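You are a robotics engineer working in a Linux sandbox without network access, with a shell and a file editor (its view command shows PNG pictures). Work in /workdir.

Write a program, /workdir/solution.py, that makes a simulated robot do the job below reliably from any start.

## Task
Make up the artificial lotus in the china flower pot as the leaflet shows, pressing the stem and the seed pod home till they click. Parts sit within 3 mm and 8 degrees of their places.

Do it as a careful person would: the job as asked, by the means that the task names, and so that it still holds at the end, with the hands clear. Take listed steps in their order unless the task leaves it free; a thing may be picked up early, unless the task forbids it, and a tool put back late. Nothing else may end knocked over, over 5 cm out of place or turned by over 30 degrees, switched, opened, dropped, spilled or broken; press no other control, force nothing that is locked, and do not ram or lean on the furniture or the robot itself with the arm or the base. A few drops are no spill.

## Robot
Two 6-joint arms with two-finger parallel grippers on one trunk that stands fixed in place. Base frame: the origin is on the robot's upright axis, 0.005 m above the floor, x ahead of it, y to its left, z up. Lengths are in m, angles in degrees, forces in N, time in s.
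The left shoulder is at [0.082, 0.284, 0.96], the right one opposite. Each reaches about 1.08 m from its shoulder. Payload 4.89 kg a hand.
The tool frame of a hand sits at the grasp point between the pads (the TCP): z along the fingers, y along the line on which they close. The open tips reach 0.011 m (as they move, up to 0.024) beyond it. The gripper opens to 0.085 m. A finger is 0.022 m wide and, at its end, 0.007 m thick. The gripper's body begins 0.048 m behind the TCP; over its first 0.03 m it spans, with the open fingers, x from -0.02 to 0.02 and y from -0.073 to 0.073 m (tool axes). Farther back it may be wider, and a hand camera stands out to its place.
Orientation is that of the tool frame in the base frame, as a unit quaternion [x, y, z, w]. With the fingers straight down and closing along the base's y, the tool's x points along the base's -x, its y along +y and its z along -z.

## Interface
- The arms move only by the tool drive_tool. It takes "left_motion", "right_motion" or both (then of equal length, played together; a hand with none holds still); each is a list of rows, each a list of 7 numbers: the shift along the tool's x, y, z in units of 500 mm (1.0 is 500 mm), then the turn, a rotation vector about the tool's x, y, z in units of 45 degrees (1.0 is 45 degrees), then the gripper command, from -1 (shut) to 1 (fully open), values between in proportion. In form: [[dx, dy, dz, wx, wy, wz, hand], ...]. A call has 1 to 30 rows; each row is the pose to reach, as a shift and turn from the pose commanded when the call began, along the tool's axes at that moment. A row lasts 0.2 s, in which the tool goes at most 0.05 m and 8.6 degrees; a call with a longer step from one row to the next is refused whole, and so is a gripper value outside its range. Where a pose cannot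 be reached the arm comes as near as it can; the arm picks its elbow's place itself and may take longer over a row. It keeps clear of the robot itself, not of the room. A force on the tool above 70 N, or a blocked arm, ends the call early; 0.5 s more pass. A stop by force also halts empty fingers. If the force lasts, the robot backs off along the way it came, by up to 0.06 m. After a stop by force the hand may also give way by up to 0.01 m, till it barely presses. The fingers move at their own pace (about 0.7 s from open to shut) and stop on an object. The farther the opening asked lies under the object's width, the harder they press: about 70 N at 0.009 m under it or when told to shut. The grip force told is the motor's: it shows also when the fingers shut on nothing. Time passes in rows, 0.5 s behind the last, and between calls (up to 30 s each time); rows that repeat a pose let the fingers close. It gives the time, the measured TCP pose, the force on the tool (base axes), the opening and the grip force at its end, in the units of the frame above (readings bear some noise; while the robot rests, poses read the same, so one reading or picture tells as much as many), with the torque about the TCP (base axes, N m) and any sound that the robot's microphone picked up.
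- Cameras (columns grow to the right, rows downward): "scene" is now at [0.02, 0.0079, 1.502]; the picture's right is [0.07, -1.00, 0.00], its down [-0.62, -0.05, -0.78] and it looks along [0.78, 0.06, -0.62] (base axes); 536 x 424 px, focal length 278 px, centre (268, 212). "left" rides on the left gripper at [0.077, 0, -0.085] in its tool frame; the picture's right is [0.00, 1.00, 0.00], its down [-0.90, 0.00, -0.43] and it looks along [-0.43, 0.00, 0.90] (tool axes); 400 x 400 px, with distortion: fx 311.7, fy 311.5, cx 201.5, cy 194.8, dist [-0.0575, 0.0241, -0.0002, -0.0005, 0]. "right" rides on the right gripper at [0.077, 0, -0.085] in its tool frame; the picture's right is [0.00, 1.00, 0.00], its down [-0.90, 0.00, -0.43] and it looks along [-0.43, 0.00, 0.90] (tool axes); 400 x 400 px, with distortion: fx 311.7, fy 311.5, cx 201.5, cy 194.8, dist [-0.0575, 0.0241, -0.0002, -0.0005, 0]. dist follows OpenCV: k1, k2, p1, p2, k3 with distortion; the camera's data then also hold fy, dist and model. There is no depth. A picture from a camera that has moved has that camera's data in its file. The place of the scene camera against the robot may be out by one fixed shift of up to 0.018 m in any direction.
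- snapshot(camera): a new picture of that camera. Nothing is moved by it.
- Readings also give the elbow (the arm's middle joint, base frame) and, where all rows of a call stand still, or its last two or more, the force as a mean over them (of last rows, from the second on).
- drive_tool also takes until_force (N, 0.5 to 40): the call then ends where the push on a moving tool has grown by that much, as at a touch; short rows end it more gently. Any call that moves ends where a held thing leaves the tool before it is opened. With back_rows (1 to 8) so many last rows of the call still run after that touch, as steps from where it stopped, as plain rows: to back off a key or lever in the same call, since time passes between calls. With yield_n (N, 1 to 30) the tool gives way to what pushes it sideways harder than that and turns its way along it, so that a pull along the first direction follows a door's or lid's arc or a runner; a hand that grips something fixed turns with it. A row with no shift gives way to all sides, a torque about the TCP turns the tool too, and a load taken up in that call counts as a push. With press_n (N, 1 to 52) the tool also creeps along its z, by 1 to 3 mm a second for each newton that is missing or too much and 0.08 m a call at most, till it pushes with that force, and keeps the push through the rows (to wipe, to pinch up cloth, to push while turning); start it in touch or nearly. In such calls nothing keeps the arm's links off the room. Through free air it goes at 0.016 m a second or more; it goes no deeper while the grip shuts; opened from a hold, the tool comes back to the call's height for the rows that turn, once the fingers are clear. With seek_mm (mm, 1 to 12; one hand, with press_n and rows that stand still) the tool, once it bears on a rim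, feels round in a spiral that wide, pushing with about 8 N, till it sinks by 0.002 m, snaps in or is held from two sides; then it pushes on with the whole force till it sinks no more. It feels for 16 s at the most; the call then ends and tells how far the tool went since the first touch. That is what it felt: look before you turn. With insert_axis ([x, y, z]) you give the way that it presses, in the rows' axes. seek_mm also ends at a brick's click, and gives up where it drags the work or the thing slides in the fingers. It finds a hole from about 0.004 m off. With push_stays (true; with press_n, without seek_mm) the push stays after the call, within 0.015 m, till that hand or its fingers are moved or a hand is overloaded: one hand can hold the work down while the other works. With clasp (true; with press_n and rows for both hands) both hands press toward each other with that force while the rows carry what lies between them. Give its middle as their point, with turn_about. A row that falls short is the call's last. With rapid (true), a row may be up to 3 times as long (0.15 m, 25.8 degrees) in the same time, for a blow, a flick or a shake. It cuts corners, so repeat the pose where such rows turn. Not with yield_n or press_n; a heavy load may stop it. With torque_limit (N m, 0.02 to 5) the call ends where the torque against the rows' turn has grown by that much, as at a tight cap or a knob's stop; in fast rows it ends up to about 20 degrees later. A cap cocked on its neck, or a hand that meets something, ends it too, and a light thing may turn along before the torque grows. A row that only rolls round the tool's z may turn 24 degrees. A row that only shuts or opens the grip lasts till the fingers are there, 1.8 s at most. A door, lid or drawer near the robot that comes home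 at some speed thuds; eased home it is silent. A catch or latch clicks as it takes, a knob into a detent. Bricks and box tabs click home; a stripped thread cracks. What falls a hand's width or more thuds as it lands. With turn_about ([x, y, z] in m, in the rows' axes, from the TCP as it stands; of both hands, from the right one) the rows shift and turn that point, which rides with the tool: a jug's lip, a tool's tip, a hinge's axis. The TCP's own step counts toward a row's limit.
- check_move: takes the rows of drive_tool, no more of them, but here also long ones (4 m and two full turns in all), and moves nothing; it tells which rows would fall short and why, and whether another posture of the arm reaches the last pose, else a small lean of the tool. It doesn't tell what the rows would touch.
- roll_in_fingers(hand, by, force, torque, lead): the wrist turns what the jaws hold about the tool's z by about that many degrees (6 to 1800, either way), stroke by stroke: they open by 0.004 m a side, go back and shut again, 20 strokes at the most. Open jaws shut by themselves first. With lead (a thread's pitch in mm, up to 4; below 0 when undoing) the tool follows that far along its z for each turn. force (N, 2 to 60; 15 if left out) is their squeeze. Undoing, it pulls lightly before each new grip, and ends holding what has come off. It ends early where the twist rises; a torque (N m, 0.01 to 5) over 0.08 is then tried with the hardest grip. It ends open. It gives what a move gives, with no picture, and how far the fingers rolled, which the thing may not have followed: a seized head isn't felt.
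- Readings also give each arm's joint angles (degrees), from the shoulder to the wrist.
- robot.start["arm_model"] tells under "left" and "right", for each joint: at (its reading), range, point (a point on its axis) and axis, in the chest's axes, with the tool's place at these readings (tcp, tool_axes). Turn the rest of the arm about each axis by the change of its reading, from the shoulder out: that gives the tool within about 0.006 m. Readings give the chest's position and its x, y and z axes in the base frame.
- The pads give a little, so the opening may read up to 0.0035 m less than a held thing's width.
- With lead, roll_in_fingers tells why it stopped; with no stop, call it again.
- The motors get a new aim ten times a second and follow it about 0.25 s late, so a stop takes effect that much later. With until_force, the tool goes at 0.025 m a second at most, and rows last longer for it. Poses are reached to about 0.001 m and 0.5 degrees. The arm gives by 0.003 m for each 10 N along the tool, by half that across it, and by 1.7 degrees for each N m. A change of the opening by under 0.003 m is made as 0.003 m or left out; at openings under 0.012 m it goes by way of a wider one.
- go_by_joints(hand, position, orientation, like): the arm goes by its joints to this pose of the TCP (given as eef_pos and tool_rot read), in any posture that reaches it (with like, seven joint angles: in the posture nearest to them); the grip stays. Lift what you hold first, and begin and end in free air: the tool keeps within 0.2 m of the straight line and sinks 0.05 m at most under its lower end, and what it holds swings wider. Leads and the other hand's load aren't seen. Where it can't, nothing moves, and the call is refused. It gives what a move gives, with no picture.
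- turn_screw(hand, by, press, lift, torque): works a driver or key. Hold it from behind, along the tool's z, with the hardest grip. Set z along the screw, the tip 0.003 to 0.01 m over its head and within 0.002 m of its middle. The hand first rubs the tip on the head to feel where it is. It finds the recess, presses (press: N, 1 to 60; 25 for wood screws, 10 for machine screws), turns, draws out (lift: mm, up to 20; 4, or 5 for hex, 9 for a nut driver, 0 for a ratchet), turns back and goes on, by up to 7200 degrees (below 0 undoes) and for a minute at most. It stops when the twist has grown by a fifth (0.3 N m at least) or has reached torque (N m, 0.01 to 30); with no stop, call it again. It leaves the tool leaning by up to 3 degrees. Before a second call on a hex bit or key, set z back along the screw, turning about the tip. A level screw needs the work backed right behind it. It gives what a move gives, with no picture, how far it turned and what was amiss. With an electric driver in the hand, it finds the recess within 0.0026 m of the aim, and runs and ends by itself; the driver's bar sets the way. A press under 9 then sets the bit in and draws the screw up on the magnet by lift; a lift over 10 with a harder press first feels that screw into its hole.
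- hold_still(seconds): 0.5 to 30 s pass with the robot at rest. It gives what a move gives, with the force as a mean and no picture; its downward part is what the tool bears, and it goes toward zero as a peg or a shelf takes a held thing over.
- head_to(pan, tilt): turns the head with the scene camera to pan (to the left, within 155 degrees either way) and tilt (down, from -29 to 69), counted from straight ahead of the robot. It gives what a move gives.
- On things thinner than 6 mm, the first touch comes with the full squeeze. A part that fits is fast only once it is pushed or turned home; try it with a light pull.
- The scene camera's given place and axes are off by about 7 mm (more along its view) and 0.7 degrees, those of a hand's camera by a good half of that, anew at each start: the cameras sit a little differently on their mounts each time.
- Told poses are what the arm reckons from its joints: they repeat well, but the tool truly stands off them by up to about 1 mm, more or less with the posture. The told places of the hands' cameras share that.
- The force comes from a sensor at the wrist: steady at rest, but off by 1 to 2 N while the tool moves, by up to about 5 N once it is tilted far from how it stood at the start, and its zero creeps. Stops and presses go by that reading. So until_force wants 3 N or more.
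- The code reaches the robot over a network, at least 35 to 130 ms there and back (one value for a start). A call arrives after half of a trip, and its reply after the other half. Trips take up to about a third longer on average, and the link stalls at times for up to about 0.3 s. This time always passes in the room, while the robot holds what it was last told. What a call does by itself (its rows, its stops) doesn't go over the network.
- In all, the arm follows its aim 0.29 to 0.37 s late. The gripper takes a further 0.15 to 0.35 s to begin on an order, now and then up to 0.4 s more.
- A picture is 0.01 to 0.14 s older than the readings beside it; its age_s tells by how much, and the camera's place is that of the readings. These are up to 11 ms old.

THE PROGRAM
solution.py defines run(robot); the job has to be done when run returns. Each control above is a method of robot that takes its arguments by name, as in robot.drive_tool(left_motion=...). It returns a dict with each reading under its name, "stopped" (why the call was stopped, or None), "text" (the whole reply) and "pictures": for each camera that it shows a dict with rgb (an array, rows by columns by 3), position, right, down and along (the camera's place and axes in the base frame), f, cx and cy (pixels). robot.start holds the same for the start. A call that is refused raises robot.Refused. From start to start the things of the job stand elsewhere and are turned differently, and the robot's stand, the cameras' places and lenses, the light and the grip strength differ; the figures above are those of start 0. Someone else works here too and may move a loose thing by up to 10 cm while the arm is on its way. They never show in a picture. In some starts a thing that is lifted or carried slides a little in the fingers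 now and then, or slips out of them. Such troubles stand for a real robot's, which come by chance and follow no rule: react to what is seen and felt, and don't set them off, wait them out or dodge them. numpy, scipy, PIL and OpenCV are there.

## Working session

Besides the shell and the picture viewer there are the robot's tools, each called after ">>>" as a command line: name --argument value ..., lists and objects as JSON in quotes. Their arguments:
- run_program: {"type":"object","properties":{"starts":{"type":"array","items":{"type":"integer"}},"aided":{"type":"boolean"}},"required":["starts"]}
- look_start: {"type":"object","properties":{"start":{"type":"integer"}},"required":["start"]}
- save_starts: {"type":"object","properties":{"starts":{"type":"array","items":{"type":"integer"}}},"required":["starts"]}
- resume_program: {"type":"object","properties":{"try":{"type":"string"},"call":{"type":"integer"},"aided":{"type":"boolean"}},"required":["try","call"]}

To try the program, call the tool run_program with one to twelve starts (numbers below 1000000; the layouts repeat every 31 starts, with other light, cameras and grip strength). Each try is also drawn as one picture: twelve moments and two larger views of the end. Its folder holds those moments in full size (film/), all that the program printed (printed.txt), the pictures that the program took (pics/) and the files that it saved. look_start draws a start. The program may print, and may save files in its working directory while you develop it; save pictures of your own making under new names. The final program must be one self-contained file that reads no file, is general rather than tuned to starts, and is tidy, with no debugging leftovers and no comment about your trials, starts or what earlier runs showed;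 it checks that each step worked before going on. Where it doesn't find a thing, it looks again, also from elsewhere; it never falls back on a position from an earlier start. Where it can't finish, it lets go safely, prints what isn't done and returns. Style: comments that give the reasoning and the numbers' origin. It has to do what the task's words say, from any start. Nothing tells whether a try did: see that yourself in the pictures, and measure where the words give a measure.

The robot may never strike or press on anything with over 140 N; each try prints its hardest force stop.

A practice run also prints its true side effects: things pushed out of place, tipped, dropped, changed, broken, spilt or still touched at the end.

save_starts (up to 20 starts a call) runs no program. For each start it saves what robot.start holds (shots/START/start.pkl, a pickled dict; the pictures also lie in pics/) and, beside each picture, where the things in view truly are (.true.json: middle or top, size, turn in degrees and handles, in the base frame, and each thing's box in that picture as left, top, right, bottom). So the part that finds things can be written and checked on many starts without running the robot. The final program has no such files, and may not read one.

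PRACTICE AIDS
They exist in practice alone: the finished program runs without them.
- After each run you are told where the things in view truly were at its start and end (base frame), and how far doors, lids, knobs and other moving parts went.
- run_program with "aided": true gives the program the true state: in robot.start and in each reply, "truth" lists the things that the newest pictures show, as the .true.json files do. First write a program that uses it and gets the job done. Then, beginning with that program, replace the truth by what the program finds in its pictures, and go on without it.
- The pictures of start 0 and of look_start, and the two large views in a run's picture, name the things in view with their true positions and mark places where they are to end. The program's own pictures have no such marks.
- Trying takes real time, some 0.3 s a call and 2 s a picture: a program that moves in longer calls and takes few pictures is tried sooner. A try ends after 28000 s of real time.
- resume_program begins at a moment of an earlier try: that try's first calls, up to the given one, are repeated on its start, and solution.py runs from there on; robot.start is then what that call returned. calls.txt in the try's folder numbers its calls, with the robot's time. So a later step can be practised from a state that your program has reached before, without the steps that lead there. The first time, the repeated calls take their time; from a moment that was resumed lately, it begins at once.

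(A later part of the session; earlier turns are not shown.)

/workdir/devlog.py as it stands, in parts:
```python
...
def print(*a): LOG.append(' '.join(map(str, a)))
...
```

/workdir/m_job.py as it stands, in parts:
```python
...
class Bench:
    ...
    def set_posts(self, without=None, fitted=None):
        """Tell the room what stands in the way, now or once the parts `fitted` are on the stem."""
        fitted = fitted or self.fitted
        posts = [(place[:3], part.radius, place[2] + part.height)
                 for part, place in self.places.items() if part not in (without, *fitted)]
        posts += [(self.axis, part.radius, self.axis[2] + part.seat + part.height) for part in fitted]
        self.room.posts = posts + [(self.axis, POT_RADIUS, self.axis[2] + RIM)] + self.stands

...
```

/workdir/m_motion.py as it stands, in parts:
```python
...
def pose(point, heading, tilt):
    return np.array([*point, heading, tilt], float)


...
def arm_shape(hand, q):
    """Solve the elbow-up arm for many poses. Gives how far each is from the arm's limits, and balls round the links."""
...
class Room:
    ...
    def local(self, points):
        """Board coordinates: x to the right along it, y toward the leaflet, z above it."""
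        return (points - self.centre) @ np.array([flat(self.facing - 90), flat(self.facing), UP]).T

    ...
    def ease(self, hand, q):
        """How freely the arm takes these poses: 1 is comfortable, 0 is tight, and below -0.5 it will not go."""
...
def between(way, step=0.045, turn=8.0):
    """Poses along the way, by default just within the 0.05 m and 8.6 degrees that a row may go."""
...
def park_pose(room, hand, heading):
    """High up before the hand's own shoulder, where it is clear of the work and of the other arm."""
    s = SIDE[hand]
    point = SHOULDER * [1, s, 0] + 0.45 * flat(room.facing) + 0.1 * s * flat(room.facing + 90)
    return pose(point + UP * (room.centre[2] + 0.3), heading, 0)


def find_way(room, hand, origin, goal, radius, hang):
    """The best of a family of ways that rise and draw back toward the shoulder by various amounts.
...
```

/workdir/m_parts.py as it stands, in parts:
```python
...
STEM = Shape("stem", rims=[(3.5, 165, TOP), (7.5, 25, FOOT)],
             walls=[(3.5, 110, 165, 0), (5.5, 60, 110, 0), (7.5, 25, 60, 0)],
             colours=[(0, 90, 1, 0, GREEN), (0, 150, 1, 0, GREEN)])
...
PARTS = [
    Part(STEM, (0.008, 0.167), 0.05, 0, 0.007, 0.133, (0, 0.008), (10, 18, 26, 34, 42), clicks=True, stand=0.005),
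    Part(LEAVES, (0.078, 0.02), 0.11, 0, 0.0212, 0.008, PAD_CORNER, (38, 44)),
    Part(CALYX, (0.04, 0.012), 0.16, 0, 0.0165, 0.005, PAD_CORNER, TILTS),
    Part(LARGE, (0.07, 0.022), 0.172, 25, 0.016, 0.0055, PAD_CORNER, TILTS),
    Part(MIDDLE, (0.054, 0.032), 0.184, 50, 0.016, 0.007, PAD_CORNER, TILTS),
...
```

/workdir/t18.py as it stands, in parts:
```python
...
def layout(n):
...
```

>>> run_program --starts '[45,49,50,51,52,53,54,55,56,57,58,59]' --aided true

```text
start 45: the program ran to its end; ended at 602 s after 373 calls; force stops 0; side effects: none; picture: runs/040_start45/film.png
truly, at the start (base frame, m): china flower pot middle [0.583, -0.441, 0.791], turned -127.0 degrees; leaf collar middle [0.703, -0.194, 0.763], turned -119.0 degrees; lotus calyx middle [0.731, -0.421, 0.759], turned -127.0 degrees; large petal ring middle [0.477, -0.687, 0.765], turned -127.0 degrees; middle petal ring middle [0.446, -0.529, 0.769], turned -127.0 degrees; small petal ring middle [0.603, -0.596, 0.771], turned -127.0 degrees; lotus stem middle [0.788, -0.321, 0.842], turned -127.0 degrees; lotus seed pod middle [0.614, -0.302, 0.767], turned -127.0 degrees; dark grey work board middle [0.599, -0.454, 0.764], turned -127.0 degrees; lotus leaflet middle [0.796, -0.68, 0.877], turned -128.0 degrees
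truly, at the end (base frame, m): china flower pot middle [0.583, -0.441, 0.791], turned -127.0 degrees; leaf collar middle [0.582, -0.441, 0.873], turned -127.0 degrees; large petal ring middle [0.583, -0.442, 0.936], turned -148.0 degrees; middle petal ring middle [0.582, -0.443, 0.953], turned -128.0 degrees; small petal ring middle [0.583, -0.442, 0.966], turned -112.0 degrees; lotus stem middle [0.583, -0.441, 0.887], turned -128.0 degrees; lotus seed pod middle [0.583, -0.441, 0.976], turned -127.0 degrees; dark grey work board middle [0.599, -0.454, 0.764], turned -127.0 degrees; lotus leaflet middle [0.796, -0.68, 0.877], turned -128.0 degrees
END stem:0.0/-1 leaf :1.0/0 calyx:0.6/-3 large:1.0/-1 middl:0.6/0 small:1.0/0 seed :1.0/0 NOTES ['80 the stem is not where it was seen']

start 49: the program ran to its end; ended at 517 s after 325 calls; force stops 0; side effects: none; picture: runs/040_start49/film.png
truly, at the start (base frame, m): china flower pot middle [0.739, -0.138, 0.791], turned -99.0 degrees; leaf collar middle [0.728, 0.137, 0.764], turned -91.0 degrees; lotus calyx middle [0.86, -0.05, 0.76], turned -99.0 degrees; large petal ring middle [0.746, -0.499, 0.765], turned 38.0 degrees; middle petal ring middle [0.661, -0.28, 0.77], turned -99.0 degrees; small petal ring middle [0.83, -0.264, 0.771], turned -99.0 degrees; lotus stem middle [0.864, 0.064, 0.842], turned -99.0 degrees; lotus seed pod middle [0.701, 0.0, 0.768], turned -99.0 degrees; dark grey work board middle [0.759, -0.141, 0.764], turned -99.0 degrees
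truly, at the end (base frame, m): china flower pot middle [0.739, -0.138, 0.791], turned -99.0 degrees; leaf collar middle [0.74, -0.138, 0.874], turned -97.0 degrees; large petal ring middle [0.739, -0.139, 0.937], turned 60.0 degrees; middle petal ring middle [0.739, -0.141, 0.954], turned -100.0 degrees; small petal ring middle [0.739, -0.138, 0.967], turned -84.0 degrees; lotus stem middle [0.739, -0.138, 0.888], turned -98.0 degrees; lotus seed pod middle [0.712, 0.031, 0.766], turned 139.0 degrees; teal pyjama shorts middle [0.857, -0.027, 0.645], its own corners (two of the hem, then the upper outer ends) [[0.682, 0.329, 0.649], [0.564, -0.295, 0.649], [1.057, -0.267, 0.649], [1.13, 0.119, 0.654]], the middle of its top edge [1.094, -0.072, 0.645], 100% lying open; pressing board middle [0.859, -0.028, 0.639], turned -101.0 degrees; dark grey work board middle [0.759, -0.141, 0.764], turned -99.0 degrees; lotus leaflet middle [1.029, -0.236, 0.878], turned -101.0 degrees
END stem:0.0/1 leaf :1.0/2 calyx:0.7/0 large:1.0/-1 middl:0.6/0 small:0.0/0 seed :288.3/18 NOTES ['moved lotus seed pod 0.058 @97', '296 the seed pod is not where it was seen', '307 the seed pod is not where it was seen', '325 there is no room for the left arm', '325 there is no room for the left arm', '325 there is no room for the left arm', '325 there is no room for the left arm', '325 there is no room for the left arm', '325 there is no room for the left arm', '325 there is no room for the left arm', '325 the seed pod could not be fitted', '325 there is no room for the left arm', '325 there is no room for the left arm', '325 there is no room for the left arm', '325 there is no room for the left arm', '325 there is no room for the left arm', '325 there is no room for the left arm', '325 there is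 no room for the left arm', '325 there is no room for the left arm', '325 there is no room for the left arm', '325 there is no room for the left arm', '325 the way is not free']

start 50: the program ran to its end; ended at 540 s after 338 calls; force stops 0; side effects: none; picture: runs/040_start50/film.png
truly, at the start (base frame, m): china flower pot middle [0.685, 0.366, 0.779], turned -58.0 degrees; leaf collar middle [0.495, 0.565, 0.751], turned -50.0 degrees; lotus calyx middle [0.717, 0.511, 0.747], turned -58.0 degrees; large petal ring middle [0.878, 0.18, 0.752], turned -58.0 degrees; middle petal ring middle [0.719, 0.207, 0.757], turned -58.0 degrees; small petal ring middle [0.836, 0.331, 0.758], turned -58.0 degrees; lotus stem middle [0.644, 0.6, 0.83], turned -58.0 degrees; lotus seed pod middle [0.565, 0.444, 0.755], turned -58.0 degrees
truly, at the end (base frame, m): china flower pot middle [0.685, 0.365, 0.779], turned -58.0 degrees; leaf collar middle [0.685, 0.365, 0.861], turned -58.0 degrees; large petal ring middle [0.685, 0.366, 0.924], turned -78.0 degrees; middle petal ring middle [0.687, 0.363, 0.941], turned -59.0 degrees; small petal ring middle [0.685, 0.366, 0.954], turned -43.0 degrees; lotus stem middle [0.685, 0.365, 0.875], turned -58.0 degrees; lotus seed pod middle [0.685, 0.365, 0.964], turned -57.0 degrees; dark grey work board middle [0.702, 0.376, 0.752], turned -58.0 degrees
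END stem:0.0/0 leaf :0.0/0 calyx:1.5/0 large:1.0/0 middl:0.7/0 small:1.0/0 seed :1.0/1 NOTES []

start 51: the program ran to its end; ended at 550 s after 344 calls; force stops 0; side effects: none; picture: runs/040_start51/film.png
truly, at the start (base frame, m): china flower pot middle [0.794, 0.104, 0.777], turned -90.0 degrees; leaf collar middle [0.738, 0.374, 0.75], turned -82.0 degrees; lotus calyx middle [0.899, 0.211, 0.746], turned -90.0 degrees; large petal ring middle [0.871, -0.237, 0.751], turned -19.0 degrees; middle petal ring middle [0.74, -0.049, 0.756], turned -90.0 degrees; small petal ring middle [0.905, -0.006, 0.757], turned -90.0 degrees; lotus stem middle [0.883, 0.324, 0.828], turned -90.0 degrees; lotus seed pod middle [0.734, 0.234, 0.754], turned -90.0 degrees
truly, at the end (base frame, m): china flower pot middle [0.794, 0.104, 0.777], turned -90.0 degrees; leaf collar middle [0.794, 0.104, 0.86], turned -89.0 degrees; large petal ring middle [0.794, 0.104, 0.923], turned -19.0 degrees; middle petal ring middle [0.794, 0.101, 0.94], turned -90.0 degrees; small petal ring middle [0.794, 0.104, 0.953], turned -75.0 degrees; lotus stem middle [0.794, 0.104, 0.874], turned -90.0 degrees; lotus seed pod middle [0.794, 0.104, 0.962], turned -91.0 degrees
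END stem:0.0/0 leaf :0.0/1 calyx:1.0/0 large:0.0/1 middl:0.4/1 small:0.0/0 seed :0.0/-1 NOTES []

start 52: the program ran to its end; ended at 558 s after 337 calls; force stops 0; side effects: none; picture: runs/040_start52/film.png
truly, at the start (base frame, m): china flower pot middle [0.8, 0.186, 0.785], turned -75.0 degrees; leaf collar middle [0.676, 0.432, 0.757], turned -67.0 degrees; lotus calyx middle [0.873, 0.316, 0.754], turned -75.0 degrees; large petal ring middle [0.93, -0.049, 0.759], turned -75.0 degrees; middle petal ring middle [0.786, 0.024, 0.764], turned -75.0 degrees; small petal ring middle [0.934, 0.108, 0.765], turned -75.0 degrees; lotus stem middle [0.829, 0.421, 0.836], turned -75.0 degrees; lotus seed pod middle [0.708, 0.296, 0.762], turned -75.0 degrees
truly, at the end (base frame, m): china flower pot middle [0.8, 0.186, 0.785], turned -75.0 degrees; leaf collar middle [0.799, 0.185, 0.867], turned -74.0 degrees; large petal ring middle [0.799, 0.186, 0.931], turned -95.0 degrees; middle petal ring middle [0.801, 0.183, 0.947], turned -76.0 degrees; small petal ring middle [0.8, 0.186, 0.96], turned -61.0 degrees; lotus stem middle [0.8, 0.186, 0.881], turned -74.0 degrees; lotus seed pod middle [0.8, 0.186, 0.97], turned -75.0 degrees
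END stem:0.0/1 leaf :1.4/1 calyx:1.0/0 large:1.4/0 middl:1.2/0 small:1.0/-1 seed :0.0/0 NOTES []

start 53: the program ran to its end; ended at 541 s after 340 calls; force stops 0; side effects: none; picture: runs/040_start53/film.png
truly, at the start (base frame, m): china flower pot middle [0.75, -0.013, 0.774], turned -97.0 degrees; leaf collar middle [0.728, 0.261, 0.747], turned -89.0 degrees; lotus calyx middle [0.867, 0.079, 0.743], turned -97.0 degrees; large petal ring middle [0.783, -0.279, 0.748], turned -97.0 degrees; middle petal ring middle [0.677, -0.158, 0.753], turned -97.0 degrees; small petal ring middle [0.846, -0.136, 0.754], turned -97.0 degrees; lotus stem middle [0.866, 0.194, 0.825], turned -97.0 degrees; lotus seed pod middle [0.706, 0.123, 0.751], turned -97.0 degrees
truly, at the end (base frame, m): china flower pot middle [0.75, -0.013, 0.774], turned -97.0 degrees; leaf collar middle [0.749, -0.014, 0.857], turned -97.0 degrees; large petal ring middle [0.749, -0.014, 0.92], turned -71.0 degrees; middle petal ring middle [0.749, -0.015, 0.937], turned -97.0 degrees; small petal ring middle [0.75, -0.014, 0.95], turned -82.0 degrees; lotus stem middle [0.75, -0.013, 0.871], turned -97.0 degrees; lotus seed pod middle [0.75, -0.013, 0.959], turned -97.0 degrees
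END stem:0.0/0 leaf :1.4/0 calyx:0.6/-1 large:1.4/1 middl:0.9/1 small:1.0/0 seed :0.0/0 NOTES []

start 54: the program ran to its end; ended at 579 s after 365 calls; force stops 0; side effects: none; picture: runs/040_start54/film.png
truly, at the start (base frame, m): china flower pot middle [0.735, -0.069, 0.79], turned -102.0 degrees; leaf collar middle [0.739, 0.206, 0.762], turned -94.0 degrees; lotus calyx middle [0.861, 0.013, 0.759], turned -102.0 degrees; large petal ring middle [0.733, -0.414, 0.764], turned -84.0 degrees; middle petal ring middle [0.649, -0.206, 0.769], turned -102.0 degrees; small petal ring middle [0.819, -0.2, 0.77], turned -102.0 degrees; lotus stem middle [0.87, 0.127, 0.841], turned -102.0 degrees; lotus seed pod middle [0.704, 0.071, 0.767], turned -102.0 degrees
truly, at the end (base frame, m): china flower pot middle [0.735, -0.069, 0.79], turned -102.0 degrees; leaf collar middle [0.735, -0.069, 0.872], turned -103.0 degrees; large petal ring middle [0.735, -0.069, 0.936], turned -76.0 degrees; middle petal ring middle [0.735, -0.072, 0.953], turned -103.0 degrees; small petal ring middle [0.735, -0.07, 0.966], turned -87.0 degrees; lotus seed pod middle [0.735, -0.069, 0.975], turned -102.0 degrees
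END stem:0.0/-1 leaf :0.0/-1 calyx:0.9/-1 large:1.0/1 middl:1.2/0 small:1.4/0 seed :0.0/0 NOTES []

start 55: the program ran to its end; ended at 598 s after 363 calls; force stops 0; side effects: none; picture: runs/040_start55/film.png
truly, at the start (base frame, m): china flower pot middle [0.767, -0.014, 0.783], turned -99.0 degrees; leaf collar middle [0.756, 0.262, 0.755], turned -91.0 degrees; lotus calyx middle [0.888, 0.075, 0.751], turned -99.0 degrees; large petal ring middle [0.696, -0.325, 0.756], turned -97.0 degrees; middle petal ring middle [0.688, -0.155, 0.761], turned -99.0 degrees; small petal ring middle [0.858, -0.14, 0.762], turned -99.0 degrees; lotus stem middle [0.891, 0.189, 0.834], turned -99.0 degrees; lotus seed pod middle [0.729, 0.124, 0.759], turned -99.0 degrees
truly, at the end (base frame, m): china flower pot middle [0.767, -0.014, 0.783], turned -99.0 degrees; leaf collar middle [0.766, -0.014, 0.865], turned -99.0 degrees; large petal ring middle [0.767, -0.014, 0.928], turned -74.0 degrees; middle petal ring middle [0.766, -0.016, 0.945], turned -100.0 degrees; small petal ring middle [0.767, -0.014, 0.958], turned -84.0 degrees; lotus stem middle [0.767, -0.014, 0.879], turned -100.0 degrees; lotus seed pod middle [0.767, -0.014, 0.968], turned -100.0 degrees
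END stem:0.0/-1 leaf :1.0/0 calyx:0.7/-2 large:0.0/0 middl:0.8/0 small:0.0/0 seed :1.0/-1 NOTES ['moved large petal ring 0.093 @62', '181 the large petal ring is not where it was', '190 the large petal ring is not where it was']

start 56: the program ran to its end; ended at 517 s after 334 calls; force stops 0; side effects: none; picture: runs/040_start56/film.png
truly, at the start (base frame, m): china flower pot middle [0.752, -0.041, 0.784], turned -104.0 degrees; leaf collar middle [0.766, 0.234, 0.756], turned -96.0 degrees; lotus calyx middle [0.88, 0.036, 0.752], turned -104.0 degrees; large petal ring middle [0.751, -0.309, 0.757], turned -104.0 degrees; middle petal ring middle [0.661, -0.176, 0.762], turned -104.0 degrees; small petal ring middle [0.832, -0.175, 0.763], turned -104.0 degrees; lotus stem middle [0.894, 0.15, 0.835], turned -104.0 degrees; lotus seed pod middle [0.726, 0.1, 0.76], turned -104.0 degrees
truly, at the end (base frame, m): china flower pot middle [0.752, -0.041, 0.784], turned -104.0 degrees; leaf collar middle [0.752, -0.041, 0.866], turned -104.0 degrees; large petal ring middle [0.752, -0.041, 0.929], turned -79.0 degrees; middle petal ring middle [0.752, -0.044, 0.946], turned -105.0 degrees; small petal ring middle [0.752, -0.041, 0.959], turned -89.0 degrees; lotus stem middle [0.752, -0.041, 0.88], turned -104.0 degrees; lotus seed pod middle [0.752, -0.041, 0.969], turned -104.0 degrees
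END stem:0.0/0 leaf :0.0/0 calyx:0.4/0 large:0.0/0 middl:0.8/0 small:0.0/0 seed :1.0/0 NOTES []

start 57: the program ran to its end; ended at 545 s after 325 calls; force stops 0; side effects: none; picture: runs/040_start57/film.png
truly, at the start (base frame, m): china flower pot middle [0.8, 0.175, 0.772], turned -77.0 degrees; leaf collar middle [0.684, 0.425, 0.744], turned -69.0 degrees; lotus calyx middle [0.877, 0.303, 0.741], turned -77.0 degrees; large petal ring middle [0.997, -0.104, 0.746], turned 105.0 degrees; middle petal ring middle [0.781, 0.014, 0.751], turned -77.0 degrees; small petal ring middle [0.932, 0.094, 0.752], turned -77.0 degrees; lotus stem middle [0.836, 0.41, 0.823], turned -77.0 degrees; lotus seed pod middle [0.711, 0.288, 0.749], turned -77.0 degrees
truly, at the end (base frame, m): china flower pot middle [0.8, 0.175, 0.772], turned -77.0 degrees; leaf collar middle [0.799, 0.176, 0.854], turned -76.0 degrees; large petal ring middle [0.8, 0.176, 0.918], turned 130.0 degrees; middle petal ring middle [0.801, 0.172, 0.934], turned -77.0 degrees; small petal ring middle [0.799, 0.175, 0.947], turned -62.0 degrees; lotus stem middle [0.8, 0.175, 0.868], turned -77.0 degrees; lotus seed pod middle [0.8, 0.175, 0.957], turned -77.0 degrees
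END stem:0.0/0 leaf :1.4/1 calyx:0.9/0 large:1.4/2 middl:1.2/1 small:1.4/0 seed :0.0/0 NOTES []

start 58: the program ran to its end; ended at 651 s after 396 calls; force stops 0; side effects: none; picture: runs/040_start58/film.png
truly, at the start (base frame, m): china flower pot middle [0.855, 0.205, 0.782], turned -79.0 degrees; leaf collar middle [0.75, 0.46, 0.754], turned -71.0 degrees; lotus calyx middle [0.938, 0.329, 0.75], turned -79.0 degrees; large petal ring middle [0.967, -0.039, 0.755], turned -79.0 degrees; middle petal ring middle [0.829, 0.045, 0.76], turned -79.0 degrees; small petal ring middle [0.983, 0.117, 0.761], turned -79.0 degrees; lotus stem middle [0.902, 0.438, 0.833], turned -79.0 degrees; lotus seed pod middle [0.772, 0.321, 0.758], turned -79.0 degrees
truly, at the end (base frame, m): china flower pot middle [0.855, 0.204, 0.782], turned -79.0 degrees; leaf collar middle [0.855, 0.204, 0.864], turned -79.0 degrees; large petal ring middle [0.855, 0.205, 0.927], turned -99.0 degrees; middle petal ring middle [0.856, 0.202, 0.944], turned -81.0 degrees; small petal ring middle [0.855, 0.204, 0.957], turned -65.0 degrees; lotus stem middle [0.855, 0.204, 0.878], turned -79.0 degrees; lotus seed pod middle [0.855, 0.204, 0.967], turned -79.0 degrees
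END stem:0.0/0 leaf :0.0/0 calyx:0.8/-3 large:1.0/0 middl:0.8/-1 small:0.0/-1 seed :1.0/0 NOTES []

start 59: the program ran to its end; ended at 529 s after 332 calls; force stops 0; side effects: none; picture: runs/040_start59/film.png
truly, at the start (base frame, m): china flower pot middle [0.688, 0.351, 0.787], turned -58.0 degrees; leaf collar middle [0.499, 0.551, 0.759], turned -50.0 degrees; lotus calyx middle [0.722, 0.497, 0.755], turned -58.0 degrees; large petal ring middle [0.881, 0.164, 0.761], turned -58.0 degrees; middle petal ring middle [0.722, 0.192, 0.766], turned -58.0 degrees; small petal ring middle [0.84, 0.315, 0.767], turned -58.0 degrees; lotus stem middle [0.649, 0.585, 0.838], turned -58.0 degrees; lotus seed pod middle [0.569, 0.43, 0.763], turned -58.0 degrees
truly, at the end (base frame, m): china flower pot middle [0.688, 0.351, 0.787], turned -58.0 degrees; leaf collar middle [0.688, 0.351, 0.869], turned -59.0 degrees; large petal ring middle [0.688, 0.351, 0.933], turned -79.0 degrees; middle petal ring middle [0.69, 0.349, 0.949], turned -58.0 degrees; small petal ring middle [0.689, 0.351, 0.962], turned -43.0 degrees; lotus stem middle [0.688, 0.351, 0.883], turned -58.0 degrees; lotus seed pod middle [0.688, 0.351, 0.972], turned -58.0 degrees; dark grey work board middle [0.705, 0.361, 0.76], turned -58.0 degrees
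END stem:1.0/0 leaf :1.0/-1 calyx:1.3/-1 large:0.0/-1 middl:0.7/1 small:1.0/0 seed :1.0/0 NOTES []
```

```bash
cd /workdir; grep -v "Looking again: there" runs/040_start49/log.txt | tail -14 | cut -c1-150; tail -9 runs/040_start49/forces.txt | cut -c1-140
```

```text
296/98 plan seed pod    hand=left ease=1.47 turn=55.00 tilt=28.00 swing=0.16
302/101 axis by small petal ring  [-0.9 -1.3 -0.9 0.0 0.0 0.0] t0 q0.76 
302/101 axis by tip stem [-0.9 -1.9 -0.2 0.0 0.0 0.0] t0 q0.76 
305/103 hover seed p [1.6 -5.9 -0.5 4.9 0.0 0.0] t180 q0.23 
307/104 rests    q0=[3.0 2.7 4.7 6.7 7.9]
307/104 found seed p [-0.9 -3.4 29.3 9.2 -173.0 17.8] t180 q0.79 
Looking again: the seed pod is not where it was seen.
307/104 turn over seed pod    hand=left ease=0.50 grip=[-139.2 -40.0] down=[-139.2 56.9] to=[-16.1 -7.9 0.8]
313/107 rests    q0=[0.8 1.2 3.2 3.7 5.1]
313/107 hover seed p [-5.1 1.0 33.3 -12.1 48.2 162.3] t180 q0.51 
319/107 grip seed p [-5.1 1.0 33.3 -12.1 48.2 162.3] t180 q0.00  o=25.60 sq=33.10 off=[0.5 0.1 -0.8]
Stopped: the seed pod could not be fitted. Not fitted: seed pod.
The hands are not drawn clear: the way is not free.
END stem:0.0/1 leaf :1.0/2 calyx:0.7/0 large:1.0/-1 middl:0.6/0 small:0.0/0 seed :288.3/18
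317 turn_over/settle/move at=[708.9 65.5 782.3] f=[-0.3 -0.8 0.4] m=[5.0 2.0 0.0] o=38.0 
318 set_out/turn_over/feel_down at=[709.1 65.5 769.2] f=[-0.5 -0.7 0.8] m=[4.0 1.0 1.0] o=38.0 
319 set_out/turn_over/grasp/set_jaws at=[709.0 65.5 769.1] f=[-0.4 -0.3 0.6] m=[2.0 -2.0 -3.0] o=25.6 
320 set_out/turn_over/move at=[708.3 65.5 821.4] f=[-0.1 -0.9 0.0] m=[10.0 0.0 2.0] o=25.6 
321 turn_over/go/move at=[707.4 30.9 815.5] f=[1.5 0.6 0.6] m=[4.0 11.0 -5.0] o=25.6 
322 set_out/turn_over/move at=[707.0 30.9 769.5] f=[1.5 1.1 1.1] m=[1.0 7.0 1.0] o=25.6 
323 set_out/turn_over/feel_down at=[707.3 31.5 757.4] f=[1.6 1.1 1.2] m=[3.0 4.0 1.0] o=25.6 
324 advance/set_out/turn_over/set_jaws at=[707.3 31.5 757.4] f=[1.7 1.2 1.3] m=[1.0 6.0 3.0] o=34.5 
325 set_out/turn_over/move at=[739.9 59.8 763.2] f=[1.0 0.8 1.0] m=[2.0 3.0 1.0] o=34.5 
```

```bash
cd /workdir && cat > t35.py <<'E'
from off import *
import off
from t18 import layout
job=layout(18); job.axis[2]=job.room.centre[2]=.752; job.fitted=PARTS[:6]
job.stands=[(job.places[p][:3],*( (.025,.782) if p.shape is STEM else (.003,.764))) for p in PARTS[:6]]; job.places={}
arm=job.arms[0]; arm.at=pose([.7399,.0598,.7632],-139.2,56.9); arm.jaws=.085
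q=park_pose(job.room,'left',job.room.facing-70); job.set_posts()
way=find_way(job.room,'left',arm.at,q,.0575,0.); P=np.array([arm.at,*between([arm.at,*way])]); e=job.room.ease('left',P); print(np.c_[job.room.local(P[:,:3]),P[:,3:],e,np.array(off.LIM).T][:12])
for k in (0,e.argmin()):
    _,b,r=arm_shape('left',P[k:k+1]); print(job.room.local(b[0])[[8,12,15,17]])
E
python3 t35.py
```

```text
[[  -0.2    -0.05    0.01 -139.2    56.9     0.16    0.59    6.92   13.67    9.47    7.05   17.05]
 [  -0.2    -0.05    0.05 -139.2    56.9    -0.17    0.5     6.95   13.67    9.47    7.05   17.05]
 [  -0.2    -0.05    0.1  -139.2    56.9    -0.69    0.33    7.01   13.67    9.47    7.05   17.05]
 [  -0.2    -0.05    0.14 -139.2    56.9    -0.03    0.1     7.1    13.67    9.47    7.05   17.05]
 [  -0.2    -0.05    0.18 -139.2    56.9    -0.21   -0.21    7.22   13.67    9.47    7.05   17.05]
 [  -0.21   -0.08    0.19 -133.73   51.73    1.58    1.58    6.55   12.87    8.99    7.04   15.77]
 [  -0.22   -0.1     0.2  -128.25   46.55    2.12    3.26    5.92   12.1     8.49    7.27   14.51]
 [  -0.24   -0.13    0.21 -122.78   41.38    1.96    4.79    5.34   11.36    7.98    7.76   13.29]
 [  -0.25   -0.15    0.22 -117.31   36.21    1.99    6.16    4.83   10.64    7.48    8.5    12.14]
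 [  -0.26   -0.18    0.23 -111.84   31.04    2.16    7.34    4.39    9.95    6.99    9.5    11.06]
 [  -0.28   -0.2     0.25 -106.36   25.86    2.44    8.32    4.02    9.3     6.53   10.75   10.08]
 [  -0.29   -0.23    0.26 -100.89   20.69    2.81    9.1     3.73    8.68    6.07   12.21    9.21]]
[[-0.38  0.11  0.18]
 [-0.36  0.    0.26]
 [-0.49  0.01  0.24]
 [-0.49 -0.08  0.26]]
[[-0.38  0.11  0.27]
 [-0.36  0.    0.34]
 [-0.49  0.01  0.32]
 [-0.49 -0.08  0.33]]
```

```bash
cd /workdir && ls && cat build.sh && cat m_motion.py && cat t35.py
```

```text
bak
build.sh
dev.py
devlog.py
ex1.py
ex10.py
ex11.py
ex12.py
ex13.py
ex2.py
ex3.py
ex4.py
ex5.py
ex6.py
ex7.py
ex8.py
ex9.py
geo.py
hist.py
kin.py
lib0.py
m_arm.py
m_job.py
m_motion.py
m_parts.py
m_see.py
m_view.py
mont.py
mounts.pkl
off.py
pics
runs
shots
show.py
slides.py
slides2.py
solution.py
start0
t1.py
t10.py
t11.py
t12.py
t13.py
t14.py
t15.py
t16.py
t17.py
t18.py
t19.py
t2.py
t20.py
t21.py
t22.py
t23.py
t24.py
t25.py
t26.py
t27.py
t28.py
t29.py
t3.py
t30.py
t31.py
t32.py
t33.py
t34.py
t35.py
t4.py
t5.py
t6.py
t7.py
t8.py
t9.py
v
#!/bin/bash
cd /workdir
M="m_motion.py m_view.py m_see.py m_parts.py m_arm.py m_job.py"
if [ "$1" = final ]; then cat $M | grep -v '#D$' > solution.py; else cat $M devlog.py $2 > solution.py; fi
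python3 -c "import solution" && wc -l solution.py
"""Make up the artificial lotus in the china flower pot as the leaflet shows.

The leaflet's order is stem, leaf collar, calyx, large, middle and small petal ring, seed pod.

The head camera finds the work board. Each hand camera is then calibrated on the gravel in the pot, because the bores
leave only 0.5 mm of play and the cameras' told places are several millimetres out. From there on every part goes
through the same loop: find it, grip it, measure how it lies in the fingers, thread it onto the stem by feel, let go,
and look whether it sits right. The stem and the pod are pressed until their click is heard. Whatever goes amiss on the
way sends the loop back to looking.

Lengths are in metres and angles in degrees, in the base frame, unless a comment says otherwise.
A "pose" is a hand's [x, y, z, heading, tilt]; a "place" is a thing's [x, y, z, turn, lean about x, lean about y].
"""
from collections import Counter, namedtuple

import cv2
import numpy as np
from scipy.optimize import least_squares
from scipy.spatial.transform import Rotation

# ----------------------------------------------------------------------------------------------------------------------
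# The arms and the room they move in
# ----------------------------------------------------------------------------------------------------------------------

UP = np.array([0.0, 0.0, 1.0])
HANDS = ("left", "right")
SIDE = {"left": -1.0, "right": 1.0}  # the left arm mirrors the right one

# The right arm's first joint and the lengths of the links, as the robot's arm model gives them.
SHOULDER = np.array([0.06, -0.42, 0.96])
UPPER_ARM, FOREARM, WRIST_SIDE, WRIST_OUT, HAND_LENGTH = 0.425, 0.392, 0.134, 0.1, 0.242

# From the gripper's description, in tool axes. CORNER is the edge of the nearly shut finger tips on the side away from
# the camera. It is the lowest point of a tilted hand, which is why poses give this point and not the TCP.
CAMERA = np.array([0.077, 0.0, -0.085])
CORNER = np.array([-0.011, 0.0, 0.024])
FULL_OPEN = 0.085


def flat(angle):
    """The level unit vector with this bearing."""
    a = np.radians(angle)
    return np.stack([np.cos(a), np.sin(a), np.zeros_like(a)], -1)


def bearing(vector):
    return np.degrees(np.arctan2(vector[..., 1], vector[..., 0]))


def wrap(angle, period=360.0):
    return (angle + period / 2) % period - period / 2


def dot(a, b):
    return np.sum(a * b, -1)


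def tool_axes(heading, tilt):
    """Tool axes, as columns, of a hand whose fingers swing by `tilt` from straight down toward `heading`.

    The jaws always close level and the camera rides on top. Tilting takes the gripper's body out of the way of the
    stem that comes up through a held ring, and lets the camera look nearly straight down on the finger tips.
    """
    ahead, t = flat(heading), np.radians(tilt)[..., None]
    z, x = np.sin(t) * ahead - np.cos(t) * UP, np.cos(t) * ahead + np.sin(t) * UP
    return np.stack([x, np.cross(z, x), z], -1)


def pose(point, heading, tilt):
    return np.array([*point, heading, tilt], float)


def shifted(q, shift):
    return q + np.append(shift, [0, 0])


def raised(q, height):
    return shifted(q, UP * height)


def tcp_of(q):
    axes = tool_axes(q[..., 3], q[..., 4])
    return q[..., :3] - axes @ CORNER, axes


def finger_length(opening):
    """How far the tips reach beyond the TCP. They move on an arc, from 11 mm when open to 24 mm when shut."""
    return np.interp(opening, [0.0, 0.02, 0.034, 0.06, 0.085], [0.0245, 0.024, 0.023, 0.019, 0.011])


def arm_shape(hand, q):
    """Solve the elbow-up arm for many poses. Gives how far each is from the arm's limits, and balls round the links."""
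    s = SIDE[hand]
    base = SHOULDER * [1, s, 1]
    tcp, axes = tcp_of(q)
    z = axes[..., 2]
    wrist = tcp - HAND_LENGTH * z

    # Upper arm and forearm fold in an upright plane that passes WRIST_SIDE beside the wrist.
    d = wrist - base
    swing = np.hypot(d[:, 0], d[:, 1])
    plane = bearing(d) - s * np.degrees(np.arcsin(np.minimum(WRIST_SIDE / swing, 1)))
    normal = flat(plane + 90)
    out = np.cross(z, normal)
    out /= np.linalg.norm(out, axis=1, keepdims=True)
    knuckle = wrist - WRIST_OUT * out
    cuff = knuckle - WRIST_SIDE * s * normal
    stretch = np.linalg.norm(cuff - base, axis=1)
    line = (cuff - base) / stretch[:, None]
    run_out = np.minimum((UPPER_ARM ** 2 - FOREARM ** 2 + stretch ** 2) / (2 * stretch), UPPER_ARM)[:, None]
    elbow = base + run_out * line + np.sqrt(UPPER_ARM ** 2 - run_out ** 2) * np.cross(line, normal)

    # Headings are never wrapped, so that the last joint's angle counts on past its stop instead of jumping over it.
    roll = s * np.degrees(np.arctan2(dot(np.cross(-out, axes[..., 0]), z), dot(-out, axes[..., 0])))
    rough = 180 - s * (q[:, 3] - plane)
    roll = rough + wrap(roll - rough)

    # Each limit reads 0 a little inside the true one and 1 where it is comfortably far.
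    # Wrist and hand have to pass their own shoulder also when they rise from here, so being below it earns nothing.
    fold, tuck = (np.linalg.norm(np.maximum(apart, [-1, -1, 0]), axis=1)
                  for apart in (cuff - base, (tcp - base - WRIST_SIDE * s * normal) * [1, 1, 0.5]))
    limits = [(0.811 - stretch) / 0.03,  # the elbow is straight at 0.817
              (fold - 0.24) / 0.08,  # the wrist's housing would meet the shoulder's at about 0.15
              (tuck - 0.19) / 0.04,  # so would the open hand, or the upper arm that rises from there
              (172 - abs(roll)) / 15,  # the last joint stops at 175
              (0.96 - abs(dot(z, normal))) / 0.05,  # at 1 two wrist axes line up and the wrist may flip
              (swing - 0.19) / 0.04]  # at WRIST_SIDE from the first axis the whole arm may flip

    # Knuckles, palm, flange and camera, then the two wrist housings and the forearm.
    balls = [(tcp + axes @ np.array(centre), radius) for centre, radius in (
        ((0, -0.05, -0.06), 0.024), ((0, 0.05, -0.06), 0.024), ((0, 0, -0.06), 0.024), ((0, -0.025, -0.1), 0.04),
        ((0, 0.025, -0.1), 0.04), ((0, 0, -0.14), 0.044), ((0, 0, -0.19), 0.044), ((0, 0, -0.24), 0.052),
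        ((0, 0, -0.27), 0.052), (CAMERA, 0.03))]
    balls += [(wrist - k * out, 0.06) for k in (0.05, 0.1, 0.13)]
    balls += [(knuckle - k * s * normal, 0.066) for k in (0.045, 0.09, WRIST_SIDE)]
    balls += [(cuff + k * (elbow - cuff), 0.056 + 0.015 * k) for k in (0.12, 0.24, 0.36, 0.48, 0.6, 0.8, 1.0)]
    globals()['LIM'] = limits  #D
    return np.min(limits, 0), np.stack([b[0] for b in balls], 1), np.array([b[1] for b in balls])


def post_gap(points, post):
    """Distance from an upright cylinder (centre, radius, top), which stands in for a thing on the board."""
    centre, radius, top = post
    side = np.linalg.norm(points[..., :2] - centre[:2], axis=-1) - radius
    above = points[..., 2] - top
    return np.where((side > 0) & (above > 0), np.hypot(side, above), np.maximum(side, above))


class Room:
    """What the arms must keep off, laid out round the work board as it is seen. `facing` points across the board."""

    def __init__(self, centre, facing):
        self.centre, self.facing = np.array(centre, float), facing
        self.posts = []

    def local(self, points):
        """Board coordinates: x to the right along it, y toward the leaflet, z above it."""
        return (points - self.centre) @ np.array([flat(self.facing - 90), flat(self.facing), UP]).T

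    def leaflet_gap(self, points):
        """The leaflet stands 0.18 behind the board's middle, leans back by 28 degrees and is 0.265 high."""
        x, y, z = np.moveaxis(self.local(points), -1, 0)
        return np.max([(0.18 - y) * 0.883 + z * 0.469, z - 0.265, abs(x) - 0.32], 0)

    def ease(self, hand, q):
        """How freely the arm takes these poses: 1 is comfortable, 0 is tight, and below -0.5 it will not go."""
        reach, balls, radii = arm_shape(hand, np.atleast_2d(q))
        x, _, z = np.moveaxis(self.local(balls), -1, 0)
        # Beyond the table's left end come a towel rail, 0.32 above the board, and the wall.
        wall = np.minimum(x + 0.62, np.hypot(np.maximum(x + 0.56, 0), z - 0.32) - 0.015)
        gap = np.min([z, self.leaflet_gap(balls), wall] + [post_gap(balls, p) for p in self.posts], 0) - radii
        margin = np.where(radii > 0.041, 0.02, 0.01)  # the hand is known more exactly than the arm's housings
        return np.minimum(reach, ((gap - 0.002) / margin).min(1))


def between(way, step=0.045, turn=8.0):
    """Poses along the way, by default just within the 0.05 m and 8.6 degrees that a row may go."""
    poses = []
    for a, b in zip(way, way[1:]):
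        shift = np.linalg.norm(b[:3] - a[:3])
        swing = np.hypot(*(b[3:] - a[3:]))
        n = max(1, int(np.ceil(max(shift / step, swing / turn))))
        poses += [a + (b - a) * k / n for k in range(1, n + 1)]
    return np.array(poses)


def park_pose(room, hand, heading):
    """High up before the hand's own shoulder, where it is clear of the work and of the other arm."""
    s = SIDE[hand]
    point = SHOULDER * [1, s, 0] + 0.45 * flat(room.facing) + 0.1 * s * flat(room.facing + 90)
    return pose(point + UP * (room.centre[2] + 0.3), heading, 0)


def find_way(room, hand, origin, goal, radius, hang):
    """The best of a family of ways that rise and draw back toward the shoulder by various amounts.

    What is at the finger tips is `radius` wide and hangs `hang` below them.
    """
    base = SHOULDER * [1, SIDE[hand], 1]
    ways = [[origin, goal]]
    for back in (0.0, 0.04, 0.09, 0.14, 0.2):
        # The finished flower is 0.24 high.
        for top in (max(origin[2], goal[2]), *(room.centre[2] + hang + np.array([0.18, 0.27, 0.33]))):
            vias = []
            for q in (origin, goal):
                via = q.copy()
                via[:2] += back * (base - q[:3])[:2] / np.linalg.norm((base - q[:3])[:2])
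                via[2] = max(top, q[2])
                vias.append(via)
            detour = [vias[0], park_pose(room, hand, origin[3]), park_pose(room, hand, goal[3]), vias[1]]
            ways += [[origin, *middle, goal] for middle in (vias[:1], vias[1:], [np.mean(vias, 0)], vias, detour)]

    def cost(way):
        q = between(way, 0.015, 5.0)
        low = q[:, :3] - UP * hang
        gaps = [room.leaflet_gap(low) - radius] + [post_gap(low, (c, r + radius, t)) for c, r, t in room.posts]
        tight = np.sum(np.maximum(0.6 - np.minimum(room.ease(hand, q), np.min(gaps, 0) / 0.025), 0) ** 3)
        # A load goes the short way and stays over the board, so that it can be picked up again should it slip out.
        stray = np.linalg.norm(np.diff(way, axis=0)[:, :2], axis=1).sum()
        stray += np.maximum(-0.1 - room.local(low)[:, 1], 0).sum()
        return tight + 1e-3 * len(q) + 0.5 * stray * (hang > 0)

    return min(ways, key=cost)[1:]
from off import *
import off
from t18 import layout
job=layout(18); job.axis[2]=job.room.centre[2]=.752; job.fitted=PARTS[:6]
job.stands=[(job.places[p][:3],*( (.025,.782) if p.shape is STEM else (.003,.764))) for p in PARTS[:6]]; job.places={}
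arm=job.arms[0]; arm.at=pose([.7399,.0598,.7632],-139.2,56.9); arm.jaws=.085
q=park_pose(job.room,'left',job.room.facing-70); job.set_posts()
way=find_way(job.room,'left',arm.at,q,.0575,0.); P=np.array([arm.at,*between([arm.at,*way])]); e=job.room.ease('left',P); print(np.c_[job.room.local(P[:,:3]),P[:,3:],e,np.array(off.LIM).T][:12])
for k in (0,e.argmin()):
    _,b,r=arm_shape('left',P[k:k+1]); print(job.room.local(b[0])[[8,12,15,17]])
```

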